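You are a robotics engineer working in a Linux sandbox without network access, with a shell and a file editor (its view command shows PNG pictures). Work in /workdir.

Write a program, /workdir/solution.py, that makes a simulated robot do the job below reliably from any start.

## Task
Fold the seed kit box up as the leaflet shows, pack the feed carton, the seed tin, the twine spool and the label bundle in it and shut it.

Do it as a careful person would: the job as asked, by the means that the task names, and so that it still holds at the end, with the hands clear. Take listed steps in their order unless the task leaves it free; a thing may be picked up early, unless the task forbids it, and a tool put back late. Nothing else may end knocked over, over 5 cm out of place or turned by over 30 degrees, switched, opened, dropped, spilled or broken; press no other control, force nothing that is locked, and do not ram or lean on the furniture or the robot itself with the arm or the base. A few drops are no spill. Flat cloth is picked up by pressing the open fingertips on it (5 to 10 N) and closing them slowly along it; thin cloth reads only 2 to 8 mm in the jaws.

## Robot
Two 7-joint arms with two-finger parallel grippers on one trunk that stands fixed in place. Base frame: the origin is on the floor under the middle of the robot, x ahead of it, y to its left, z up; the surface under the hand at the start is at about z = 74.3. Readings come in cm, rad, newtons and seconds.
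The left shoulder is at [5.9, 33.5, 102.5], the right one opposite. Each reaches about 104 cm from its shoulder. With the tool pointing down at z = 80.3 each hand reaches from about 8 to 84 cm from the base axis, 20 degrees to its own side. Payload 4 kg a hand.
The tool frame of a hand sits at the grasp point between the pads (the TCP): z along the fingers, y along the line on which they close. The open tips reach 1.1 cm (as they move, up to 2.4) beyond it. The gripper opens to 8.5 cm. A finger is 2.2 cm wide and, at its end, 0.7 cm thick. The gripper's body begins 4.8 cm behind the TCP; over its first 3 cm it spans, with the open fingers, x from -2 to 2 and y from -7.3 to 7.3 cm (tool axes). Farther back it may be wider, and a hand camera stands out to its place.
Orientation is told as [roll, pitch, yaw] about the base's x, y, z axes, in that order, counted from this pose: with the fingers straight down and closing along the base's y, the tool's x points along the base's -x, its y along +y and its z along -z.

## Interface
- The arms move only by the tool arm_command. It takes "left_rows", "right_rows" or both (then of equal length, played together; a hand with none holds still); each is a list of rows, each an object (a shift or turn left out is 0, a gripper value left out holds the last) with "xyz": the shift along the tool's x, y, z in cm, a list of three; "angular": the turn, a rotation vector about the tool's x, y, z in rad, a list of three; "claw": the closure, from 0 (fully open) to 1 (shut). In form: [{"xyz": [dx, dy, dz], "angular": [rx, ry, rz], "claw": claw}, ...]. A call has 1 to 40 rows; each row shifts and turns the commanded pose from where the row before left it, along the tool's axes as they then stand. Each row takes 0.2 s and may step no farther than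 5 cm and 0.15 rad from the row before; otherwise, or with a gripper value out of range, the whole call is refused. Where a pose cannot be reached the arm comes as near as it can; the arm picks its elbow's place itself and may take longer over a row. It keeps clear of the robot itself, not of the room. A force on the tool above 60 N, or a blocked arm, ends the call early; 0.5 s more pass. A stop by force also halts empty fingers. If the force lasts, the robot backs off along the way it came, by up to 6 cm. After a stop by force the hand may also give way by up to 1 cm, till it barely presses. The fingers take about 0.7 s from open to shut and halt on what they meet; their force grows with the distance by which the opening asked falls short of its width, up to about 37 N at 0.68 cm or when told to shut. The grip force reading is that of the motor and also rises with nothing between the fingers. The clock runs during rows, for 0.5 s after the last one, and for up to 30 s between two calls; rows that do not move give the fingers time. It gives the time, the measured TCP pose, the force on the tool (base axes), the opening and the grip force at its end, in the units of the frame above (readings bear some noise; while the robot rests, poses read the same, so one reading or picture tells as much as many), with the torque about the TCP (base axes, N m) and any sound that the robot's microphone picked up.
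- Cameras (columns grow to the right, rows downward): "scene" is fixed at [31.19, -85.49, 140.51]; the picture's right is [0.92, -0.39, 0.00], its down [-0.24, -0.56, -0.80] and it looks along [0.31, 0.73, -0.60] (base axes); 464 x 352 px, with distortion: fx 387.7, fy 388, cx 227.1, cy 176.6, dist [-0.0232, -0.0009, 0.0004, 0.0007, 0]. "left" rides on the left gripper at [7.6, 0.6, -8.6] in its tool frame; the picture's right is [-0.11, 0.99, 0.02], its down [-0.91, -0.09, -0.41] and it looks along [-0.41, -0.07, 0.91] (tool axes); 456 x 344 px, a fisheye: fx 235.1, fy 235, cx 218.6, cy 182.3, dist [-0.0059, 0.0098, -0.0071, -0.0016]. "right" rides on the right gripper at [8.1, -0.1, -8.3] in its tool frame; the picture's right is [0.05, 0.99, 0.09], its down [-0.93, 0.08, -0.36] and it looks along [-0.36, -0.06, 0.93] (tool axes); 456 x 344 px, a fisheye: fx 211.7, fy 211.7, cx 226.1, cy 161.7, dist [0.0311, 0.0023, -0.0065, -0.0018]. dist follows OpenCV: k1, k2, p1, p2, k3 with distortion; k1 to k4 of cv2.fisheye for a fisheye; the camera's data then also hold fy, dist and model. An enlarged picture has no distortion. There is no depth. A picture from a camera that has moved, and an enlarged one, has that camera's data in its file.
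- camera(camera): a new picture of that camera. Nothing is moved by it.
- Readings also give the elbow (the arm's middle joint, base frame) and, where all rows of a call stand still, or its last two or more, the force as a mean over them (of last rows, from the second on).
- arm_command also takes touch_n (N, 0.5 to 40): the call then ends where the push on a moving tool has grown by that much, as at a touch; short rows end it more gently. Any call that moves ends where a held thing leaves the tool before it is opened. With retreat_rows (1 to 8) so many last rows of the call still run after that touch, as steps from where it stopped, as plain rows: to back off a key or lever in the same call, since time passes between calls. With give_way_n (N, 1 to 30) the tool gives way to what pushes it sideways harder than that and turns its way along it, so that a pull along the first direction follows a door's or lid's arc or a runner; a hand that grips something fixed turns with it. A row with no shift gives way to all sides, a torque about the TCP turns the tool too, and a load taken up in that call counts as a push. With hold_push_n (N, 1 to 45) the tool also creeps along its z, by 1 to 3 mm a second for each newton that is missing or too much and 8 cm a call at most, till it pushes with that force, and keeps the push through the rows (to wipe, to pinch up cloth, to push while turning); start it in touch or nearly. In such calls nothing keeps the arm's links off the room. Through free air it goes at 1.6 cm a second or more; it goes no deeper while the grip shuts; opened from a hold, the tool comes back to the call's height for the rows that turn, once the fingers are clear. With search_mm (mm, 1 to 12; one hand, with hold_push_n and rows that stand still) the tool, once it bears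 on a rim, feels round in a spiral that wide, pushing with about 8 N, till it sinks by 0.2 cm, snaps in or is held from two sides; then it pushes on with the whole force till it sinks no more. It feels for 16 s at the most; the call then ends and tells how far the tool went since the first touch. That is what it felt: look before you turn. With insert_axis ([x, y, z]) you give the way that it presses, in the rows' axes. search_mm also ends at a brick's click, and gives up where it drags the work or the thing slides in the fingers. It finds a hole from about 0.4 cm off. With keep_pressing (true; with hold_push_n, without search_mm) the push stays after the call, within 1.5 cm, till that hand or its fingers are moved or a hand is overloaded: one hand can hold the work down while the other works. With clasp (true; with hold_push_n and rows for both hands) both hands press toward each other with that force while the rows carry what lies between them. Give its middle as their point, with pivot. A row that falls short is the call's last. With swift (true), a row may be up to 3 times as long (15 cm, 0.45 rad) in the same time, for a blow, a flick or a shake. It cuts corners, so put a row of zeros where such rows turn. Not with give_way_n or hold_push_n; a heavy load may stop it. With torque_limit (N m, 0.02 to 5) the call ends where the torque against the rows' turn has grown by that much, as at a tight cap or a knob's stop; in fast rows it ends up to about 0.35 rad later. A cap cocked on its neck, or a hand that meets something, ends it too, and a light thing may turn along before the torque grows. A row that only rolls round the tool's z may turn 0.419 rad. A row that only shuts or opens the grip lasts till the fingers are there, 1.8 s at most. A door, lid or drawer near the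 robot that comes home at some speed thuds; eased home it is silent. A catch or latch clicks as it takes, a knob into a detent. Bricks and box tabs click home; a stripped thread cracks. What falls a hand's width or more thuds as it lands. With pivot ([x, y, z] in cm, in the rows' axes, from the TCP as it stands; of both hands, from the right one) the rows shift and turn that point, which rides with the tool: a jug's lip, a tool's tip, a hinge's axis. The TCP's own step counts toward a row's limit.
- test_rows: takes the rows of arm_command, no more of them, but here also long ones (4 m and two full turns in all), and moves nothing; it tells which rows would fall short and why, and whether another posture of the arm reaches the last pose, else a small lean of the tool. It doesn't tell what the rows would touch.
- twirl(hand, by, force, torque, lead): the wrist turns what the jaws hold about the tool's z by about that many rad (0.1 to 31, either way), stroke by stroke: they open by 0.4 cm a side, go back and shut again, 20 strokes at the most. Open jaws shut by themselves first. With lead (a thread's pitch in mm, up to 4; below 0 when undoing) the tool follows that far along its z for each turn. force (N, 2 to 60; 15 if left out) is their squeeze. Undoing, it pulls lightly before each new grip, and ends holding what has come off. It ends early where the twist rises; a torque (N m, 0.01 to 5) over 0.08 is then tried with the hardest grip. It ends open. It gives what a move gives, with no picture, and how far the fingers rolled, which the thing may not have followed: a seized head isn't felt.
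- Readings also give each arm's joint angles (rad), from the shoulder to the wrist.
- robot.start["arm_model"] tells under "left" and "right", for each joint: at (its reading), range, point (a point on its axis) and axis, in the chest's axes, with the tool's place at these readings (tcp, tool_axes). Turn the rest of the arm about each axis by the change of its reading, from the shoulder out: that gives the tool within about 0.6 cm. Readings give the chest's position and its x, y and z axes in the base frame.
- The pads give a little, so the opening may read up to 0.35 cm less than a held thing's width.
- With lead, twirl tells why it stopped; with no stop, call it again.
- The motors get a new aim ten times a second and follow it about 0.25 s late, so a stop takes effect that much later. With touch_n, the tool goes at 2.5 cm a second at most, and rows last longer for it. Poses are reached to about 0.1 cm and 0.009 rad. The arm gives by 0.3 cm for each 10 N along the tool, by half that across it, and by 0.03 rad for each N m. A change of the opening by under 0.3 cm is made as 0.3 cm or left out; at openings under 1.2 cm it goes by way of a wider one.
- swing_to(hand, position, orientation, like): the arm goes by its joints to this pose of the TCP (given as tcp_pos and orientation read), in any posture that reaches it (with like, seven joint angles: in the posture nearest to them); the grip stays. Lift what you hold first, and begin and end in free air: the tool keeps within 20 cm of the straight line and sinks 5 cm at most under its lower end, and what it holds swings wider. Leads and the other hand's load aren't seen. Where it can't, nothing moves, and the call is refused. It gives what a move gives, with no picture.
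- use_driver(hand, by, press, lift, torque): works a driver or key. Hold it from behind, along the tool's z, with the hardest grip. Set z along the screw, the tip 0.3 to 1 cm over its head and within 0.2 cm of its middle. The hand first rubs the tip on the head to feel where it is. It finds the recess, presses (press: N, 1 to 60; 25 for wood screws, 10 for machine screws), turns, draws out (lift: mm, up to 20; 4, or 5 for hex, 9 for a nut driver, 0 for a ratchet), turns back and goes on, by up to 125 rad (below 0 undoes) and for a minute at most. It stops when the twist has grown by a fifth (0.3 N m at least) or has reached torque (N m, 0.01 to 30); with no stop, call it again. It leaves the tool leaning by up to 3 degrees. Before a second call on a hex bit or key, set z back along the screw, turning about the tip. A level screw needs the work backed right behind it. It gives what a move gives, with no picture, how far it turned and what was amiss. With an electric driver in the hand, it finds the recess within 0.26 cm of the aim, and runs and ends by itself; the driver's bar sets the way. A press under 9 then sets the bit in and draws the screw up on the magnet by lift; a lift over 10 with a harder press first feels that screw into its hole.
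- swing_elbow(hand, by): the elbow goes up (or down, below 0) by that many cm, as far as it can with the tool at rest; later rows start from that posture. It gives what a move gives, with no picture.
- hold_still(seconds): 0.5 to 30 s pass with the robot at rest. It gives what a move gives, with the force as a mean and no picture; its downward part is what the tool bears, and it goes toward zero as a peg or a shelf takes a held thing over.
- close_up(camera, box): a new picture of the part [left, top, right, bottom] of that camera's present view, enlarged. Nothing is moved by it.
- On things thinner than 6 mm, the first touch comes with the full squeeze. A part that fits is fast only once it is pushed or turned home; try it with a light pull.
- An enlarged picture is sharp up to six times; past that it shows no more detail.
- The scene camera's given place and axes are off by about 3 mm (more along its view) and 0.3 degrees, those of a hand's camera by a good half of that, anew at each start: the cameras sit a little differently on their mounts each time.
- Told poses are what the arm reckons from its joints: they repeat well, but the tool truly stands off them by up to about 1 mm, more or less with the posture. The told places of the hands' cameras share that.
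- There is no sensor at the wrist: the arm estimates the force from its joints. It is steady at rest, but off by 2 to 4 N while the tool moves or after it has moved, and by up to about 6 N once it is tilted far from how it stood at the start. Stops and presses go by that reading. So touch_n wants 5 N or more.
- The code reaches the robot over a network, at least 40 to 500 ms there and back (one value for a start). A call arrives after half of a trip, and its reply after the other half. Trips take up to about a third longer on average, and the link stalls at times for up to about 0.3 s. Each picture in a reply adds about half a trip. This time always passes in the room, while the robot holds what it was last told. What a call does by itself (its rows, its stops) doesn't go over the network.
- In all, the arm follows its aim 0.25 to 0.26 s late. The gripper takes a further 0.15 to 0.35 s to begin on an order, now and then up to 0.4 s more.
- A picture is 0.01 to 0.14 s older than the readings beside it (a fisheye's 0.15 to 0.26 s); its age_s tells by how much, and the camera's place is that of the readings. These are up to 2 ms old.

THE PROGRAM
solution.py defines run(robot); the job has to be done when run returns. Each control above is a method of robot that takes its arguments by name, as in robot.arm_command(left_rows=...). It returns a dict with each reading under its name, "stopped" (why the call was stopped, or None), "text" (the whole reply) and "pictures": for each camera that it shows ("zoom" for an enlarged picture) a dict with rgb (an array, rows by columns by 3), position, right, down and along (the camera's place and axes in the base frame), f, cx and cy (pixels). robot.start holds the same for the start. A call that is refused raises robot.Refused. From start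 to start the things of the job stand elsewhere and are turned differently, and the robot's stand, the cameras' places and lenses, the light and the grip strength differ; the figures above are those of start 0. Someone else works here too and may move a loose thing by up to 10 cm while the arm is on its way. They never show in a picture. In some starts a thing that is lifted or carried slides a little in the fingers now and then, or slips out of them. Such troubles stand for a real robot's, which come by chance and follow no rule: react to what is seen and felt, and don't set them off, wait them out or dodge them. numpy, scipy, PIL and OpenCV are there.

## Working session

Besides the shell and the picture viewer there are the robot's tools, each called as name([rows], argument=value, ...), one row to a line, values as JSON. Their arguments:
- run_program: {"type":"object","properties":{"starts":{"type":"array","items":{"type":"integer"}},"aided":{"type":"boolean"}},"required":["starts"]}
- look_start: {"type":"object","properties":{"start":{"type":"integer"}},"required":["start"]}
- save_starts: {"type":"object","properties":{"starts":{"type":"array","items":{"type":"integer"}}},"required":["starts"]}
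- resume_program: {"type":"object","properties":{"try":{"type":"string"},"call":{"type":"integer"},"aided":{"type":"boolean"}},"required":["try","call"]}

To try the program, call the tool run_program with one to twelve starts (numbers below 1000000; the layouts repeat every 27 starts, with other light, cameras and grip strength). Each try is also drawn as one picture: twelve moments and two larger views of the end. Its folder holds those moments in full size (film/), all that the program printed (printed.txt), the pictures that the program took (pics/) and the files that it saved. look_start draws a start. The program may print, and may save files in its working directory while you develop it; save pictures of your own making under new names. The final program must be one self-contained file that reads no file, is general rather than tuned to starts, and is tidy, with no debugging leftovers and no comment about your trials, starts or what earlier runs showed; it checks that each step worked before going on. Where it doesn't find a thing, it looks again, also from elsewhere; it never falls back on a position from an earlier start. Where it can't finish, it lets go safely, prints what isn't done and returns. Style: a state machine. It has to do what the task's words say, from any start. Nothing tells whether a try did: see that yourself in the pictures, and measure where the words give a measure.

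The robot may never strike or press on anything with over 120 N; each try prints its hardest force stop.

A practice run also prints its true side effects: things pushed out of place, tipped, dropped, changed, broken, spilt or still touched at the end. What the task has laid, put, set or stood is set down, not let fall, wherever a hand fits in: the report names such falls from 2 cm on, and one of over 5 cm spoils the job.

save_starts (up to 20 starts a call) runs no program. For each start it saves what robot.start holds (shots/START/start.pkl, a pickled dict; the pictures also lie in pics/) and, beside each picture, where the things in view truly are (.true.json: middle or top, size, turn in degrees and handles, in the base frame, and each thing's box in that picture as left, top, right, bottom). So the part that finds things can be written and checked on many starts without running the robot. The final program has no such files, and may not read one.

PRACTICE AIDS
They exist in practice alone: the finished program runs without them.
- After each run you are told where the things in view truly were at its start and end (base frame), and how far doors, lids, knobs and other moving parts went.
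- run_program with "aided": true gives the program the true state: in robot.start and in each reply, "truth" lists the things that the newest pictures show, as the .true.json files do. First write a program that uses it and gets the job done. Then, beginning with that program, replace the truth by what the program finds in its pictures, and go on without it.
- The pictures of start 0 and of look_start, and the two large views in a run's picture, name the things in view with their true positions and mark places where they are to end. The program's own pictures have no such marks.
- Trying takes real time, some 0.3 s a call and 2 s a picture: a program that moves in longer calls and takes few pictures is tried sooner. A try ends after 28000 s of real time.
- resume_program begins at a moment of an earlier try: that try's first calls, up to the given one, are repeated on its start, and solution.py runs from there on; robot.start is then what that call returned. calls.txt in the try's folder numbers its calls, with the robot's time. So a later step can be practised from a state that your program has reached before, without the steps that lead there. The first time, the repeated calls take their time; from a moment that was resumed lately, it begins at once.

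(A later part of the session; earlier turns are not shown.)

run_program(starts=[46,54,61,8,15,16,18,10], aided=true)

```text
start 46: the program ran to its end; ended at 1146 s after 372 calls; force stops 0; side effects: none; picture: runs/058_start46/film.png
truly, at the start (base frame, cm): seed kit box middle [44.9, 9.8, 74.3], turned -158.0 degrees; feed carton middle [71.5, -19.7, 75.2], turned -141.0 degrees; seed kit box inside top [44.9, 9.6, 74.4], turned -158.0 degrees; seed tin middle [50.9, 39.5, 75.1], turned 141.0 degrees; twine spool middle [68.6, 36.3, 75.1], turned -26.0 degrees; label bundle middle [48.1, -35.1, 75.0], turned -97.0 degrees; seed kit box left front ear middle [52.3, 24.4, 74.3], turned to -0.0 degrees (shut 90.0, open 0.0); seed kit box lid flap middle [56.4, -18.9, 74.3], turned to 0.0 degrees (shut 90.0, open 0.0); seed kit box lid middle [52.8, -9.8, 74.3], turned to 0.0 degrees (shut 90.0, open 0.0); seed kit box right lid wing middle [42.5, -14.3, 74.3], turned to 0.0 degrees (shut 90.0, open 0.0); seed kit box inner wall middle [38.6, 25.3, 74.3], turned to -0.0 degrees (shut 90.0, open 0.0); seed kit box wall top middle [39.7, 22.6, 74.3], turned to -0.0 degrees (shut 90.0, open 0.0); red coleus nursery pot middle [58.5, 58.0, 80.2], turned 102.0 degrees; seed kit box front wall middle [40.8, 19.8, 74.3], turned to -0.0 degrees (shut 90.0, open 0.0); seed kit box left lid wing middle [63.3, -5.9, 74.3], turned to 0.0 degrees (shut 90.0, open 0.0); seed kit box back wall middle [48.9, -0.3, 74.3], turned to -0.0 degrees (shut 90.0, open 0.0)
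truly, at the end (base frame, cm): seed kit box inside top [43.1, 3.1, 74.4], turned -180.0 degrees; seed kit box wall top middle [43.1, 11.1, 79.6], turned to 86.2 degrees (shut 90.0, open 0.0); seed kit box lid middle [43.1, 2.6, 79.6], turned to 92.5 degrees (shut 90.0, open 0.0); seed kit box lid flap middle [43.1, 10.3, 77.3], turned to 87.2 degrees (shut 90.0, open 0.0); seed kit box inner wall middle [43.1, 10.7, 77.0], turned to 93.0 degrees (shut 90.0, open 0.0); seed kit box front wall middle [43.1, 11.4, 76.9], turned to 89.5 degrees (shut 90.0, open 0.0); seed kit box right lid wing middle [33.9, 2.9, 77.5], turned to 89.1 degrees (shut 90.0, open 0.0); seed kit box left lid wing middle [52.3, 2.9, 77.5], turned to 89.0 degrees (shut 90.0, open 0.0); seed kit box right side middle [33.4, 3.2, 76.9], turned to 89.3 degrees (shut 90.0, open 0.0); seed kit box left side middle [52.8, 3.3, 76.9], turned to 89.3 degrees (shut 90.0, open 0.0); seed kit box back wall middle [43.1, -5.0, 76.9], turned to 87.6 degrees (shut 90.0, open 0.0)
truly, parts that move: seed kit box left front ear turns from 90 (shut) to 0 (open) degrees: -0 at the start, -6.8 to 140.1 on the way, 89.6 at the end; seed kit box lid flap turns from 90 (shut) to 0 (open) degrees: 0 at the start, -25.9 to 101.3 on the way, 87.2 at the end; seed kit box lid turns from 90 (shut) to 0 (open) degrees: 0 at the start, -1.4 to 92.5 on the way, 92.5 at the end; seed kit box right lid wing turns from 90 (shut) to 0 (open) degrees: 0 at the start, 0 to 150.2 on the way, 89.1 at the end; seed kit box inner wall turns from 90 (shut) to 0 (open) degrees: -0 at the start, -0 to 108.8 on the way, 93 at the end; seed kit box wall top turns from 90 (shut) to 0 (open) degrees: -0 at the start, -0.1 to 98.2 on the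 way, 86.2 at the end; seed kit box front wall turns from 90 (shut) to 0 (open) degrees: -0 at the start, -0 to 90.6 on the way, 89.5 at the end; seed kit box left lid wing turns from 90 (shut) to 0 (open) degrees: 0 at the start, 0 to 150 on the way, 89 at the end
44-52 fold_far_side err [ 0.05 -0.25] 0.2 t8 q0.96 Ls40 Rs-5
Trying to fold the far side up: the fingers do not hold the card.
66-74 fold_far_side err [-0.06 -0.42] -0.3 t8 q0.76 Ls40 Rs-4
Trying to fold the far side up: the fingers do not hold the card.
  TEXT 113 fold_near_side:1154 stopped in row 4 (right hand): the held thing left the tool; the commanded pose is now the measured one
  TEXT 189 roll_front_wall:1219 stopped in row 5 (right hand): the held thing left the tool; the commanded pose is now the measured one
The box is folded, packed and shut.
box [42.89  3.29 74.13] 90.24095498471922 edge [-0.02 31.2 ] feed c [ 1.8 -0.3  1.4] seed t [-0.1  5.4  1.3] twine  [-0.  -5.9  1.3] label  [-5.5  0.1  1.2]

start 54: the program ran to its end; ended at 1049 s after 374 calls; force stops 0; side effects: none; picture: runs/058_start54/film.png
truly, at the start (base frame, cm): seed kit box middle [60.5, -6.6, 74.4], turned 146.0 degrees; feed carton middle [52.5, 31.5, 75.3], turned -43.0 degrees; seed kit box inside top [60.4, -6.7, 74.6], turned 146.0 degrees; seed tin middle [56.7, 21.2, 75.2], turned 175.0 degrees; twine spool middle [71.6, -52.6, 75.4], turned 172.0 degrees; label bundle middle [72.0, -32.6, 75.1], turned -11.0 degrees; seed kit box left lid wing middle [58.0, -30.7, 74.4], turned to 0.0 degrees (shut 90.0, open 0.0); seed kit box lid flap middle [43.3, -32.4, 74.4], turned to 0.0 degrees (shut 90.0, open 0.0); seed kit box lid middle [48.8, -24.2, 74.4], turned to 0.0 degrees (shut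 90.0, open 0.0); seed kit box left back ear middle [64.8, -22.3, 74.4], turned to 0.0 degrees (shut 90.0, open 0.0); seed kit box back wall middle [54.5, -15.6, 74.4], turned to -0.0 degrees (shut 90.0, open 0.0); seed kit box right lid wing middle [39.2, -18.2, 74.4], turned to 0.0 degrees (shut 90.0, open 0.0); seed kit box right front ear middle [56.2, 9.2, 74.4], turned to -0.0 degrees (shut 90.0, open 0.0); seed kit box right side middle [50.2, 0.3, 74.4], turned to 0.0 degrees (shut 90.0, open 0.0); seed kit box right back ear middle [44.3, -8.7, 74.4], turned to 0.0 degrees (shut 90.0, open 0.0); seed kit box left side middle [70.7, -13.4, 74.4], turned to 0.0 degrees (shut 90.0, open 0.0)
truly, at the end (base frame, cm): seed kit box inside top [50.6, 3.2, 74.6], turned -180.0 degrees; seed kit box wall top middle [50.6, 11.3, 79.8], turned to 86.1 degrees (shut 90.0, open 0.0); seed kit box lid middle [50.6, 2.8, 79.6], turned to 92.4 degrees (shut 90.0, open 0.0); seed kit box lid flap middle [50.6, 10.5, 77.3], turned to 87.5 degrees (shut 90.0, open 0.0); seed kit box inner wall middle [50.6, 10.9, 77.2], turned to 93.1 degrees (shut 90.0, open 0.0); seed kit box front wall middle [50.6, 11.6, 77.1], turned to 89.5 degrees (shut 90.0, open 0.0); seed kit box left lid wing middle [59.8, 3.1, 77.6], turned to 89.5 degrees (shut 90.0, open 0.0); seed kit box right lid wing middle [41.4, 3.0, 77.6], turned to 89.3 degrees (shut 90.0, open 0.0); seed kit box left side middle [60.3, 3.5, 77.1], turned to 89.3 degrees (shut 90.0, open 0.0); seed kit box right side middle [40.9, 3.4, 77.1], turned to 89.3 degrees (shut 90.0, open 0.0); seed kit box back wall middle [50.6, -4.8, 77.1], turned to 88.3 degrees (shut 90.0, open 0.0); lobelia nursery pot middle [65.7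, 49.4, 80.4], turned 167.0 degrees
truly, parts that move: seed kit box left lid wing turns from 90 (shut) to 0 (open) degrees: 0 at the start, 0 to 150.6 on the way, 89.5 at the end; seed kit box lid flap turns from 90 (shut) to 0 (open) degrees: 0 at the start, -35 to 104.9 on the way, 87.5 at the end; seed kit box lid turns from 90 (shut) to 0 (open) degrees: 0 at the start, -3.1 to 92.4 on the way, 92.4 at the end; seed kit box left back ear turns from 90 (shut) to 0 (open) degrees: 0 at the start, -20.7 to 151.3 on the way, 89.5 at the end; seed kit box back wall turns from 90 (shut) to 0 (open) degrees: -0 at the start, -2.4 to 90.5 on the way, 88.3 at the end; seed kit box right lid wing turns from 90 (shut) to 0 (open) degrees: 0 at the start, -1.1 to 150.1 on the way, 89.3 at the end; seed kit box right front ear turns from 90 (shut) to 0 (open) degrees: -0 at the start, -0.7 to 139.8 on the way, 89.6 at the end; seed kit box right side turns from 90 (shut) to 0 (open) degrees: 0 at the start, -4.7 to 134.8 on the way, 89.3 at the end
  TEXT 69 fold_near_side:1154 stopped in row 4 (right hand): the held thing left the tool; the commanded pose is now the measured one
  TEXT 70 fold_near_side:1154 stopped in row 4 (right hand): the arm was blocked (arm near the robot's body); the commanded pose is now the measured one
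62-70 fold_near_side err [-0.4  -0.42] 0.0 t6 q0.80 Ls93 Rs3 Lfe-8 Lbe-8 B2 Rw-1
Trying to fold the near side up: stopped in row 4 (right hand): the arm was blocked (arm near the robot's body); the commanded pose is now the measured one.
  TEXT 75  stopped in row 1 (right hand): the arm was blocked (arm near the robot's body); the commanded pose is now the measured one
  TEXT 76  stopped in row 1 (right hand): the arm was blocked (arm near the robot's body); the commanded pose is now the measured one
  TEXT 318 pack:1314 stopped in row 6 (right hand): the held thing left the tool; the commanded pose is now the measured one
311-319 pack err [-0.11 -0.1 ] 0.0 t0 q0.99 Ls89 Rs89 Lfe90 Rfe90 Lbe89 Rbe90 F90 T86 I93 B38 Flap57 Lw90 Rw89
Trying to pack the things: the thing has slipped out of the fingers.
The box is folded, packed and shut.
box [50.44  3.5  74.27] 90.12488826440668 edge [-0.08 38.5 ] feed c [ 1.8 -0.4  1.3] seed t [0.2 5.4 1.2] twine  [ 0.2 -5.8  1.4] label  [-5.2  0.   1.1]

start 61: the program ran to its end; ended at 910 s after 340 calls; force stops 0; side effects: none; picture: runs/058_start61/film.png
truly, at the start (base frame, cm): seed kit box middle [51.8, -6.9, 73.6], turned 20.0 degrees; feed carton middle [70.8, -41.9, 74.5], turned -141.0 degrees; seed kit box inside top [51.7, -6.7, 73.8], turned 20.0 degrees; seed tin middle [41.6, -32.0, 74.5], turned 163.0 degrees; twine spool middle [49.4, 34.9, 74.5], turned 5.0 degrees; label bundle middle [66.7, 26.6, 74.3], turned -37.0 degrees; seed kit box right lid wing middle [55.0, 17.1, 73.6], turned to 0.0 degrees (shut 90.0, open 0.0); seed kit box lid middle [44.6, 12.9, 73.6], turned to -0.0 degrees (shut 90.0, open 0.0); seed kit box lid flap middle [41.2, 22.2, 73.6], turned to 0.0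 degrees (shut 90.0, open 0.0); seed kit box left front ear middle [43.9, -21.2, 73.6], turned to -0.0 degrees (shut 90.0, open 0.0); seed kit box right back ear middle [59.7, 7.4, 73.6], turned to 0.0 degrees (shut 90.0, open 0.0); seed kit box inner wall middle [57.5, -22.6, 73.6], turned to -0.0 degrees (shut 90.0, open 0.0); seed kit box wall top middle [56.5, -19.9, 73.6], turned to -0.0 degrees (shut 90.0, open 0.0); seed kit box front wall middle [55.5, -17.1, 73.6], turned to -0.0 degrees (shut 90.0, open 0.0); seed kit box back wall middle [48.1, 3.3, 73.6], turned to -0.0 degrees (shut 90.0, open 0.0); seed kit box left side middle [40.2, -11.1, 73.6], turned to 0.0 degrees (shut 90.0, open 0.0)
truly, at the end (base frame, cm): seed kit box inside top [48.5, -3.2, 73.8], turned 0.0 degrees; seed kit box wall top middle [48.6, -11.2, 78.9], turned to 86.1 degrees (shut 90.0, open 0.0); seed kit box lid middle [48.5, -2.7, 78.9], turned to 91.6 degrees (shut 90.0, open 0.0); seed kit box lid flap middle [48.6, -10.4, 76.8], turned to 88.2 degrees (shut 90.0, open 0.0); seed kit box inner wall middle [48.6, -10.8, 76.4], turned to 93.1 degrees (shut 90.0, open 0.0); seed kit box front wall middle [48.6, -11.5, 76.3], turned to 89.5 degrees (shut 90.0, open 0.0); seed kit box right lid wing middle [57.8, -3.0, 76.9], turned to 88.8 degrees (shut 90.0, open 0.0); seed kit box left lid wing middle [39.3, -3.0, 76.9], turned to 89.0 degrees (shut 90.0, open 0.0); seed kit box right side middle [58.2, -3.3, 76.3], turned to 89.2 degrees (shut 90.0, open 0.0); seed kit box left side middle [38.9, -3.3, 76.3], turned to 89.2 degrees (shut 90.0, open 0.0); seed kit box back wall middle [48.5, 4.9, 76.3], turned to 88.2 degrees (shut 90.0, open 0.0); lobelia nursery pot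 middle [84.7, 34.4, 79.6], turned 23.0 degrees
truly, parts that move: seed kit box right lid wing turns from 90 (shut) to 0 (open) degrees: 0 at the start, 0 to 149.4 on the way, 88.8 at the end; seed kit box lid turns from 90 (shut) to 0 (open) degrees: -0 at the start, -2 to 91.6 on the way, 91.6 at the end; seed kit box lid flap turns from 90 (shut) to 0 (open) degrees: 0 at the start, -25.5 to 107.2 on the way, 88.2 at the end; seed kit box left front ear turns from 90 (shut) to 0 (open) degrees: -0 at the start, -1.1 to 140.6 on the way, 89.6 at the end; seed kit box right back ear turns from 90 (shut) to 0 (open) degrees: 0 at the start, -8.3 to 152 on the way, 89.6 at the end; seed kit box inner wall turns from 90 (shut) to 0 (open) degrees: -0 at the start, -0 to 109 on the way, 93.1 at the end; seed kit box wall top turns from 90 (shut) to 0 (open) degrees: -0 at the start, -0 to 98.1 on the way, 86.1 at the end; seed kit box front wall turns from 90 (shut) to 0 (open) degrees: -0 at the start, -0 to 90.6 on the way, 89.5 at the end
  TEXT 82 fold_near_side:1154 stopped in row 4 (left hand): the held thing left the tool; the commanded pose is now the measured one
The box is folded, packed and shut.
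box [48.51 -3.46 73.49] -89.91638879212707 edge [ 0.  36.9] feed c [ 1.4 -0.3  1.3] seed t [-0.2  5.6  1.3] twine  [-0.2 -5.9  1.3] label  [-5.4  0.   1.1]

start 8: the program ran to its end; ended at 1013 s after 394 calls; force stops 0; side effects: none; picture: runs/058_start8/film.png
truly, at the start (base frame, cm): seed kit box middle [47.1, -4.7, 73.9], turned 161.0 degrees; feed carton middle [65.8, -20.2, 74.8], turned -101.0 degrees; seed kit box inside top [47.1, -4.9, 74.1], turned 161.0 degrees; seed tin middle [39.6, 27.4, 74.7], turned 150.0 degrees; twine spool middle [57.0, 16.6, 74.8], turned -100.0 degrees; label bundle middle [42.3, -47.8, 74.6], turned -116.0 degrees; seed kit box inner wall middle [52.7, 11.1, 73.9], turned to -0.0 degrees (shut 90.0, open 0.0); seed kit box wall top middle [51.7, 8.4, 73.9], turned to -0.0 degrees (shut 90.0, open 0.0); seed kit box front wall middle [50.7, 5.5, 73.9], turned to -0.0 degrees (shut 90.0, open 0.0); seed kit box right front ear middle [39.1, 9.5, 73.9], turned to -0.0 degrees (shut 90.0, open 0.0); seed kit box left lid wing middle [50.7, -28.7, 73.9], turned to 0.0 degrees (shut 90.0, open 0.0); seed kit box lid middle [40.2, -24.6, 73.9], turned to 0.0 degrees (shut 90.0, open 0.0); seed kit box left front ear middle [62.3, 1.4, 73.9], turned to -0.0 degrees (shut 90.0, open 0.0); seed kit box left back ear middle [55.2, -18.9, 73.9], turned to 0.0 degrees (shut 90.0, open 0.0); seed kit box back wall middle [43.6, -14.9, 73.9], turned to -0.0 degrees (shut 90.0, open 0.0); seed kit box lid flap middle [36.9, -33.9, 73.9], turned to 0.0 degrees (shut 90.0, open 0.0)
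truly, at the end (base frame, cm): seed kit box inside top [41.9, 3.4, 74.1], turned -179.0 degrees; seed kit box wall top middle [41.8, 11.4, 79.3], turned to 86.4 degrees (shut 90.0, open 0.0); seed kit box lid middle [41.9, 3.0, 79.2], turned to 91.0 degrees (shut 90.0, open 0.0); seed kit box lid flap middle [41.9, 10.7, 77.0], turned to 89.0 degrees (shut 90.0, open 0.0); seed kit box inner wall middle [41.9, 11.0, 76.7], turned to 92.8 degrees (shut 90.0, open 0.0); seed kit box front wall middle [41.8, 11.8, 76.6], turned to 89.5 degrees (shut 90.0, open 0.0); seed kit box right lid wing middle [32.7, 3.2, 77.2], turned to 89.2 degrees (shut 90.0, open 0.0); seed kit box left lid wing middle [51.2, 3.4, 77.2], turned to 89.0 degrees (shut 90.0, open 0.0); seed kit box right side middle [32.2, 3.5, 76.6], turned to 89.2 degrees (shut 90.0, open 0.0); seed kit box left side middle [51.6, 3.7, 76.6], turned to 89.2 degrees (shut 90.0, open 0.0); seed kit box back wall middle [42.0, -4.6, 76.6], turned to 89.1 degrees (shut 90.0, open 0.0); leaflet middle [82.3, -10.1, 87.1], turned -90.0 degrees
truly, parts that move: seed kit box inner wall turns from 90 (shut) to 0 (open) degrees: -0 at the start, -0 to 108.7 on the way, 92.8 at the end; seed kit box wall top turns from 90 (shut) to 0 (open) degrees: -0 at the start, -0 to 98.1 on the way, 86.4 at the end; seed kit box front wall turns from 90 (shut) to 0 (open) degrees: -0 at the start, -0 to 90.6 on the way, 89.5 at the end; seed kit box right front ear turns from 90 (shut) to 0 (open) degrees: -0 at the start, -0.3 to 139.8 on the way, 89.6 at the end; seed kit box left lid wing turns from 90 (shut) to 0 (open) degrees: 0 at the start, -0.1 to 149.8 on the way, 89 at the end; seed kit box lid turns from 90 (shut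) to 0 (open) degrees: 0 at the start, -1.7 to 91 on the way, 91 at the end; seed kit box left front ear turns from 90 (shut) to 0 (open) degrees: -0 at the start, -18 to 140.1 on the way, 89.6 at the end; seed kit box left back ear turns from 90 (shut) to 0 (open) degrees: 0 at the start, -18.2 to 151.6 on the way, 89.5 at the end
66-74 fold_far_side err [0.02 0.14] -0.3 t8 q0.89 Ls36 Rs-4
Trying to fold the far side up: the fingers do not hold the card.
  TEXT 114 fold_near_side:1155 the right forearm leant on something, up to 13 N
311-318 pack err [-0.27 -0.11] -0.5 t0 q0.99 Ls89 Rs89 Lfe90 Rfe90 Lbe89 Rbe90 F90 T86 I93 B36 Lid-2 Flap57 Lw89 Rw89
Trying to pack the things: the fingers have missed the twine spool.
The box is folded, packed and shut.
box [41.74  3.73 73.82] 90.52077623123239 edge [ 0.03 29.8 ] feed c [ 1.6 -0.5  1.3] seed t [0.  5.4 1.2] twine  [ 0.  -5.9  1.3] label  [-5.2  0.2  1.1]

start 15: the program ran to its end; ended at 846 s after 335 calls; force stops 0; side effects: none; picture: runs/058_start15/film.png
truly, at the start (base frame, cm): seed kit box middle [61.4, 1.1, 73.5], turned -173.0 degrees; feed carton middle [51.7, 41.1, 74.4], turned 5.0 degrees; seed kit box inside top [61.4, 0.9, 73.7], turned -173.0 degrees; seed tin middle [72.9, -38.9, 74.3], turned 15.0 degrees; twine spool middle [53.7, 48.1, 74.4], turned -175.0 degrees; label bundle middle [49.6, -43.0, 74.3], turned 38.0 degrees; seed kit box inner wall middle [59.5, 17.8, 73.5], turned to -0.0 degrees (shut 90.0, open 0.0); seed kit box right front ear middle [48.0, 10.4, 73.5], turned to -0.0 degrees (shut 90.0, open 0.0); seed kit box wall top middle [59.8, 14.8, 73.5], turned to -0.0 degrees (shut 90.0, open 0.0); seed kit box front wall middle [60.2, 11.9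, 73.5], turned to -0.0 degrees (shut 90.0, open 0.0); seed kit box right lid wing middle [52.7, -21.5, 73.5], turned to 0.0 degrees (shut 90.0, open 0.0); seed kit box right back ear middle [50.4, -11.0, 73.5], turned to 0.0 degrees (shut 90.0, open 0.0); seed kit box lid middle [63.8, -19.9, 73.5], turned to 0.0 degrees (shut 90.0, open 0.0); seed kit box back wall middle [62.6, -9.6, 73.5], turned to -0.0 degrees (shut 90.0, open 0.0); seed kit box right side middle [49.2, -0.3, 73.5], turned to 0.0 degrees (shut 90.0, open 0.0); seed kit box lid flap middle [64.9, -29.7, 73.5], turned to 0.0 degrees (shut 90.0, open 0.0)
truly, at the end (base frame, cm): seed kit box inside top [52.3, 3.2, 73.7], turned -180.0 degrees; seed kit box wall top middle [52.3, 11.2, 78.9], turned to 85.8 degrees (shut 90.0, open 0.0); seed kit box lid middle [52.3, 2.8, 78.8], turned to 90.4 degrees (shut 90.0, open 0.0); seed kit box lid flap middle [52.3, 10.5, 76.6], turned to 89.7 degrees (shut 90.0, open 0.0); seed kit box inner wall middle [52.3, 10.8, 76.3], turned to 93.4 degrees (shut 90.0, open 0.0); seed kit box front wall middle [52.3, 11.5, 76.2], turned to 89.5 degrees (shut 90.0, open 0.0); seed kit box left front ear middle [59.0, 11.2, 76.2], turned to 89.6 degrees (shut 90.0, open 0.0); seed kit box right lid wing middle [43.1, 3.1, 76.8], turned to 89.5 degrees (shut 90.0, open 0.0); seed kit box left lid wing middle [61.5, 3.2, 76.8], turned to 89.3 degrees (shut 90.0, open 0.0); seed kit box right side middle [42.6, 3.3, 76.2], turned to 89.2 degrees (shut 90.0, open 0.0); seed kit box left side middle [62.0, 3.4, 76.2], turned to 89.3 degrees (shut 90.0, open 0.0); seed kit box back wall middle [52.3, -4.8, 76.2], turned to 89.8 degrees (shut 90.0, open 0.0); leaflet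 middle [92.3, 11.1, 86.7], turned -87.0 degrees
truly, parts that move: seed kit box inner wall turns from 90 (shut) to 0 (open) degrees: -0 at the start, -0 to 109 on the way, 93.4 at the end; seed kit box right front ear turns from 90 (shut) to 0 (open) degrees: -0 at the start, -0.3 to 140.4 on the way, 89.6 at the end; seed kit box wall top turns from 90 (shut) to 0 (open) degrees: -0 at the start, -0 to 98.1 on the way, 85.8 at the end; seed kit box front wall turns from 90 (shut) to 0 (open) degrees: -0 at the start, -0 to 90.6 on the way, 89.5 at the end; seed kit box right lid wing turns from 90 (shut) to 0 (open) degrees: 0 at the start, -0.1 to 150.6 on the way, 89.5 at the end; seed kit box right back ear turns from 90 (shut) to 0 (open) degrees: 0 at the start, 0 to 152.1 on the way, 89.6 at the end; seed kit box lid turns from 90 (shut) to 0 (open) degrees: 0 at the start, -1.9 to 90.4 on the way, 90.4 at the end; seed kit box back wall turns from 90 (shut) to 0 (open) degrees: -0 at the start, -2.3 to 90.5 on the way, 89.8 at the end
  TEXT 58 fold_near_side:1154 stopped in row 4 (right hand): the held thing left the tool; the commanded pose is now the measured one
  TEXT 60 fold_near_side:1155 the right forearm leant on something, up to 5 N
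258-262 pack err [-0.08 -0.02] -0.2 t0 q0.99 Ls89 Rs89 Lfe90 Rfe90 Lbe89 Rbe89 F90 T86 I93 B37 Flap57 Lw89 Rw90
Trying to pack the things: the twine spool has been moved.
The box is folded, packed and shut.
box [52.16  3.38 73.46] 90.01594466762486 edge [-0.03 40.3 ] feed c [ 1.9 -0.2  1.2] seed t [-0.3  5.4  1.1] twine  [ 0.1 -5.8  1.2] label  [-5.3 -0.1  1.1]

start 16: the program ran to its end; ended at 1027 s after 379 calls; force stops 0; side effects: none; picture: runs/058_start16/film.png
truly, at the start (base frame, cm): seed kit box middle [51.9, 3.9, 73.3], turned -157.0 degrees; feed carton middle [41.0, 41.6, 74.2], turned 83.0 degrees; seed kit box inside top [52.0, 3.7, 73.5], turned -157.0 degrees; seed tin middle [43.3, -41.0, 74.1], turned -166.0 degrees; twine spool middle [39.7, 28.5, 74.2], turned 23.0 degrees; label bundle middle [40.3, -28.9, 74.0], turned 8.0 degrees; seed kit box left front ear middle [58.9, 18.7, 73.3], turned to -0.0 degrees (shut 90.0, open 0.0); seed kit box inner wall middle [45.2, 19.3, 73.3], turned to -0.0 degrees (shut 90.0, open 0.0); seed kit box wall top middle [46.4, 16.6, 73.3], turned to -0.0 degrees (shut 90.0, open 0.0); seed kit box front wall middle [47.6, 13.8, 73.3], turned to -0.0 degrees (shut 90.0, open 0.0); seed kit box right back ear middle [44.9, -10.9, 73.3], turned to 0.0 degrees (shut 90.0, open 0.0); seed kit box left side middle [63.2, 8.8, 73.3], turned to 0.0 degrees (shut 90.0, open 0.0); seed kit box right lid wing middle [50.1, -20.3, 73.3], turned to 0.0 degrees (shut 90.0, open 0.0); seed kit box right side middle [40.6, -1.0, 73.3], turned to 0.0 degrees (shut 90.0, open 0.0); clay pot middle [57.8, 56.0, 78.9], turned -16.0 degrees; seed kit box back wall middle [56.2, -6.0, 73.3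], turned to -0.0 degrees (shut 90.0, open 0.0)
truly, at the end (base frame, cm): seed kit box inside top [42.6, 3.1, 73.5], turned -179.0 degrees; seed kit box wall top middle [42.5, 11.1, 78.6], turned to 86.3 degrees (shut 90.0, open 0.0); seed kit box lid middle [42.6, 2.6, 78.7], turned to 91.9 degrees (shut 90.0, open 0.0); seed kit box lid flap middle [42.5, 10.3, 76.5], turned to 87.8 degrees (shut 90.0, open 0.0); seed kit box inner wall middle [42.5, 10.7, 76.1], turned to 92.9 degrees (shut 90.0, open 0.0); seed kit box front wall middle [42.5, 11.5, 76.0], turned to 89.5 degrees (shut 90.0, open 0.0); seed kit box right lid wing middle [33.4, 2.8, 76.6], turned to 89.4 degrees (shut 90.0, open 0.0); seed kit box left lid wing middle [51.8, 3.0, 76.6], turned to 89.0 degrees (shut 90.0, open 0.0); seed kit box right side middle [32.9, 3.2, 76.0], turned to 89.2 degrees (shut 90.0, open 0.0); seed kit box left side middle [52.3, 3.4, 76.0], turned to 89.2 degrees (shut 90.0, open 0.0); seed kit box back wall middle [42.7, -5.0, 76.0], turned to 87.7 degrees (shut 90.0, open 0.0)
truly, parts that move: seed kit box left front ear turns from 90 (shut) to 0 (open) degrees: -0 at the start, -9.3 to 140.3 on the way, 89.6 at the end; seed kit box inner wall turns from 90 (shut) to 0 (open) degrees: -0 at the start, -0 to 108.8 on the way, 92.9 at the end; seed kit box wall top turns from 90 (shut) to 0 (open) degrees: -0 at the start, -0 to 97.9 on the way, 86.3 at the end; seed kit box front wall turns from 90 (shut) to 0 (open) degrees: -0 at the start, -0 to 90.6 on the way, 89.5 at the end; seed kit box right back ear turns from 90 (shut) to 0 (open) degrees: 0 at the start, -0.6 to 152.9 on the way, 89.6 at the end; seed kit box left side turns from 90 (shut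) to 0 (open) degrees: 0 at the start, 0 to 140.6 on the way, 89.2 at the end; seed kit box right lid wing turns from 90 (shut) to 0 (open) degrees: 0 at the start, -0.8 to 150.2 on the way, 89.4 at the end; seed kit box right side turns from 90 (shut) to 0 (open) degrees: 0 at the start, -6.4 to 134.8 on the way, 89.2 at the end
32-44 slide err [-0.05 -0.12] -0.4 t0 q0.96 
Trying to draw the blank to the table's edge: the blank has not come along.
  TEXT 95 fold_near_side:1154 stopped in row 4 (right hand): the held thing left the tool; the commanded pose is now the measured one
316-323 pack err [-0.08 -0.19] -0.4 t0 q0.98 Ls89 Rs89 Lfe90 Rfe90 Lbe89 Rbe90 F90 T86 I93 B37 Lid-1 Flap57 Lw89 Rw89
Trying to pack the things: the fingers have missed the label bundle.
The box is folded, packed and shut.
box [42.34  3.31 73.14] 90.69293935060402 edge [-0.07 30.3 ] feed c [ 1.7 -0.6  1.4] seed t [0.2 5.4 1.3] twine  [-0.1 -6.2  1.4] label  [-5.4 -0.3  1.2]

start 18: the program ran to its end; ended at 948 s after 377 calls; force stops 0; side effects: none; picture: runs/058_start18/film.png
truly, at the start (base frame, cm): seed kit box middle [52.8, 4.0, 75.0], turned 129.0 degrees; feed carton middle [55.2, -33.8, 75.8], turned 24.0 degrees; seed kit box inside top [52.7, 3.9, 75.2], turned 129.0 degrees; seed tin middle [69.2, -33.6, 75.9], turned -16.0 degrees; twine spool middle [45.9, 30.8, 75.9], turned 64.0 degrees; label bundle middle [54.3, 42.1, 75.7], turned -166.0 degrees; seed kit box left lid wing middle [43.3, -18.3, 75.0], turned to 0.0 degrees (shut 90.0, open 0.0); seed kit box left back ear middle [52.3, -12.4, 75.0], turned to 0.0 degrees (shut 90.0, open 0.0); seed kit box lid middle [36.5, -9.4, 75.0], turned to -0.0 degrees (shut 90.0, open 0.0);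 seed kit box back wall middle [44.4, -2.9, 75.0], turned to -0.0 degrees (shut 90.0, open 0.0); seed kit box right side middle [45.1, 13.5, 75.0], turned to 0.0 degrees (shut 90.0, open 0.0); seed kit box lid flap middle [28.8, -15.6, 75.0], turned to -0.0 degrees (shut 90.0, open 0.0); seed kit box right front ear middle [53.4, 20.3, 75.0], turned to -0.0 degrees (shut 90.0, open 0.0); seed kit box right back ear middle [36.7, 6.7, 75.0], turned to 0.0 degrees (shut 90.0, open 0.0); seed kit box left side middle [60.6, -5.6, 75.0], turned to 0.0 degrees (shut 90.0, open 0.0); seed kit box right lid wing middle [29.1, -0.9, 75.0], turned to 0.0 degrees (shut 90.0, open 0.0)
truly, at the end (base frame, cm): seed kit box inside top [50.9, 3.2, 75.2], turned 180.0 degrees; seed kit box wall top middle [50.9, 11.2, 80.4], turned to 86.2 degrees (shut 90.0, open 0.0); seed kit box lid middle [50.9, 2.7, 80.4], turned to 91.5 degrees (shut 90.0, open 0.0); seed kit box lid flap middle [50.9, 10.4, 78.2], turned to 88.3 degrees (shut 90.0, open 0.0); seed kit box inner wall middle [50.9, 10.8, 77.8], turned to 93.0 degrees (shut 90.0, open 0.0); seed kit box front wall middle [50.9, 11.5, 77.7], turned to 89.5 degrees (shut 90.0, open 0.0); seed kit box left front ear middle [57.6, 11.2, 77.7], turned to 89.6 degrees (shut 90.0, open 0.0); seed kit box right lid wing middle [41.6, 3.0, 78.3], turned to 89.2 degrees (shut 90.0, open 0.0); seed kit box left lid wing middle [60.1, 3.0, 78.3], turned to 89.1 degrees (shut 90.0, open 0.0); seed kit box right side middle [41.2, 3.4, 77.7], turned to 89.2 degrees (shut 90.0, open 0.0); seed kit box left side middle [60.5, 3.3, 77.7], turned to 89.2 degrees (shut 90.0, open 0.0); seed kit box back wall middle [50.8, -4.9, 77.7], turned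 to 88.1 degrees (shut 90.0, open 0.0); clay pot middle [60.9, -50.7, 80.7], turned -113.0 degrees; leaflet middle [92.1, 5.7, 88.2], turned -92.0 degrees
truly, parts that move: seed kit box left lid wing turns from 90 (shut) to 0 (open) degrees: 0 at the start, 0 to 150 on the way, 89.1 at the end; seed kit box left back ear turns from 90 (shut) to 0 (open) degrees: 0 at the start, -19.9 to 151.2 on the way, 89.5 at the end; seed kit box lid turns from 90 (shut) to 0 (open) degrees: -0 at the start, -2.7 to 91.5 on the way, 91.5 at the end; seed kit box back wall turns from 90 (shut) to 0 (open) degrees: -0 at the start, -2.4 to 90.5 on the way, 88.1 at the end; seed kit box right side turns from 90 (shut) to 0 (open) degrees: 0 at the start, -4.8 to 133.5 on the way, 89.2 at the end; seed kit box lid flap turns from 90 (shut) to 0 (open) degrees: -0 at the start, -29.9 to 105.5 on the way, 88.3 at the end; seed kit box right front ear turns from 90 (shut) to 0 (open) degrees: -0 at the start, -1.3 to 140.1 on the way, 89.6 at the end; seed kit box right back ear turns from 90 (shut) to 0 (open) degrees: 0 at the start, -1.2 to 153.1 on the way, 89.7 at the end
  TEXT 68 fold_near_side:1153 stopped in row 5 (right hand): the held thing left the tool; the commanded pose is now the measured one
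290-297 pack err [-0.07 -0.1 ] -0.1 t0 q0.99 Ls89 Rs89 Lfe90 Rfe90 Lbe89 Rbe90 F90 T86 I93 B37 Flap57 Lw89 Rw89
Trying to pack the things: the fingers have missed the label bundle.
  TEXT 321 pack:1314 stopped in row 15 (left hand): the held thing left the tool; the commanded pose is now the measured one
311-322 pack err [-0.08 -0.09] -0.1 t0 q0.99 Ls89 Rs89 Lfe90 Rfe90 Lbe89 Rbe90 F90 T86 I93 B37 Flap57 Lw89 Rw89
Trying to pack the things: the thing has slipped out of the fingers.
The box is folded, packed and shut.
box [50.79  3.44 74.91] 90.12169153580084 edge [ 0.07 38.3 ] feed c [ 1.9 -0.2  1.2] seed t [-0.   5.4  1.3] twine  [ 0.  -5.9  1.3] label  [-5.4 -0.1  1.1]

start 10: the program ran to its end; ended at 862 s after 328 calls; force stops 0; side effects: none; picture: runs/058_start10/film.png
truly, at the start (base frame, cm): seed kit box middle [44.6, -1.2, 73.3], turned -178.0 degrees; feed carton middle [61.1, -45.2, 74.2], turned 59.0 degrees; seed kit box inside top [44.6, -1.4, 73.5], turned -178.0 degrees; seed tin middle [67.4, 31.7, 74.1], turned -73.0 degrees; twine spool middle [34.4, -48.5, 74.3], turned 79.0 degrees; label bundle middle [49.1, 25.9, 74.0], turned -4.0 degrees; seed kit box lid flap middle [45.8, -32.2, 73.3], turned to 0.0 degrees (shut 90.0, open 0.0); seed kit box lid middle [45.4, -22.3, 73.3], turned to 0.0 degrees (shut 90.0, open 0.0); seed kit box left lid wing middle [56.6, -22.2, 73.3], turned to 0.0 degrees (shut 90.0, open 0.0); seed kit box back wall middle [45.0, -12.0, 73.3], turned to -0.0 degrees (shut 90.0, open 0.0); seed kit box right lid wing middle [34.2, -23.1, 73.3], turned to 0.0 degrees (shut 90.0, open 0.0); seed kit box left back ear middle [57.3, -11.5, 73.3], turned to 0.0 degrees (shut 90.0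, open 0.0); seed kit box wall top middle [44.1, 12.6, 73.3], turned to -0.0 degrees (shut 90.0, open 0.0); seed kit box inner wall middle [43.9, 15.5, 73.3], turned to -0.0 degrees (shut 90.0, open 0.0); seed kit box front wall middle [44.2, 9.6, 73.3], turned to -0.0 degrees (shut 90.0, open 0.0); seed kit box right front ear middle [31.9, 9.1, 73.3], turned to -0.0 degrees (shut 90.0, open 0.0)
truly, at the end (base frame, cm): seed kit box inside top [44.6, 3.3, 73.5], turned -180.0 degrees; seed kit box wall top middle [44.6, 11.3, 78.7], turned to 86.6 degrees (shut 90.0, open 0.0); seed kit box lid middle [44.6, 2.8, 78.7], turned to 91.7 degrees (shut 90.0, open 0.0); seed kit box lid flap middle [44.6, 10.5, 76.6], turned to 88.0 degrees (shut 90.0, open 0.0); seed kit box inner wall middle [44.6, 11.0, 76.1], turned to 92.6 degrees (shut 90.0, open 0.0); seed kit box front wall middle [44.6, 11.7, 76.0], turned to 89.5 degrees (shut 90.0, open 0.0); seed kit box right lid wing middle [35.4, 3.1, 76.7], turned to 88.9 degrees (shut 90.0, open 0.0); seed kit box left lid wing middle [53.9, 3.1, 76.7], turned to 88.8 degrees (shut 90.0, open 0.0); seed kit box right side middle [35.0, 3.5, 76.0], turned to 89.2 degrees (shut 90.0, open 0.0); seed kit box left side middle [54.3, 3.5, 76.0], turned to 89.2 degrees (shut 90.0, open 0.0); seed kit box back wall middle [44.6, -4.8, 76.0], turned to 87.6 degrees (shut 90.0, open 0.0); leaflet middle [79.5, -7.5, 86.4], turned -94.0 degrees
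truly, parts that move: seed kit box lid flap turns from 90 (shut) to 0 (open) degrees: 0 at the start, -25.3 to 105 on the way, 88 at the end; seed kit box lid turns from 90 (shut) to 0 (open) degrees: 0 at the start, -2.7 to 91.7 on the way, 91.7 at the end; seed kit box left lid wing turns from 90 (shut) to 0 (open) degrees: 0 at the start, 0 to 149.6 on the way, 88.8 at the end; seed kit box back wall turns from 90 (shut) to 0 (open) degrees: -0 at the start, -2.4 to 90.5 on the way, 87.6 at the end; seed kit box right lid wing turns from 90 (shut) to 0 (open) degrees: 0 at the start, 0 to 149.8 on the way, 88.9 at the end; seed kit box left back ear turns from 90 (shut) to 0 (open) degrees: 0 at the start, -12.3 to 152 on the way, 89.5 at the end; seed kit box wall top turns from 90 (shut) to 0 (open) degrees: -0 at the start, -0 to 98.1 on the way, 86.6 at the end; seed kit box inner wall turns from 90 (shut) to 0 (open) degrees: -0 at the start, -0 to 108.5 on the way, 92.6 at the end
  TEXT 69 fold_near_side:1154 stopped in row 4 (right hand): the held thing left the tool; the commanded pose is now the measured one
  TEXT 71 fold_near_side:1155 the right forearm leant on something, up to 7 N
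The box is folded, packed and shut.
box [44.65  3.59 73.18] 90.03526763203999 edge [ 0.06 32.3 ] feed c [ 2.  -0.3  1.3] seed t [-0.1  5.7  1.2] twine  [ 0.1 -6.   1.4] label  [-5.4  0.2  1.1]
```

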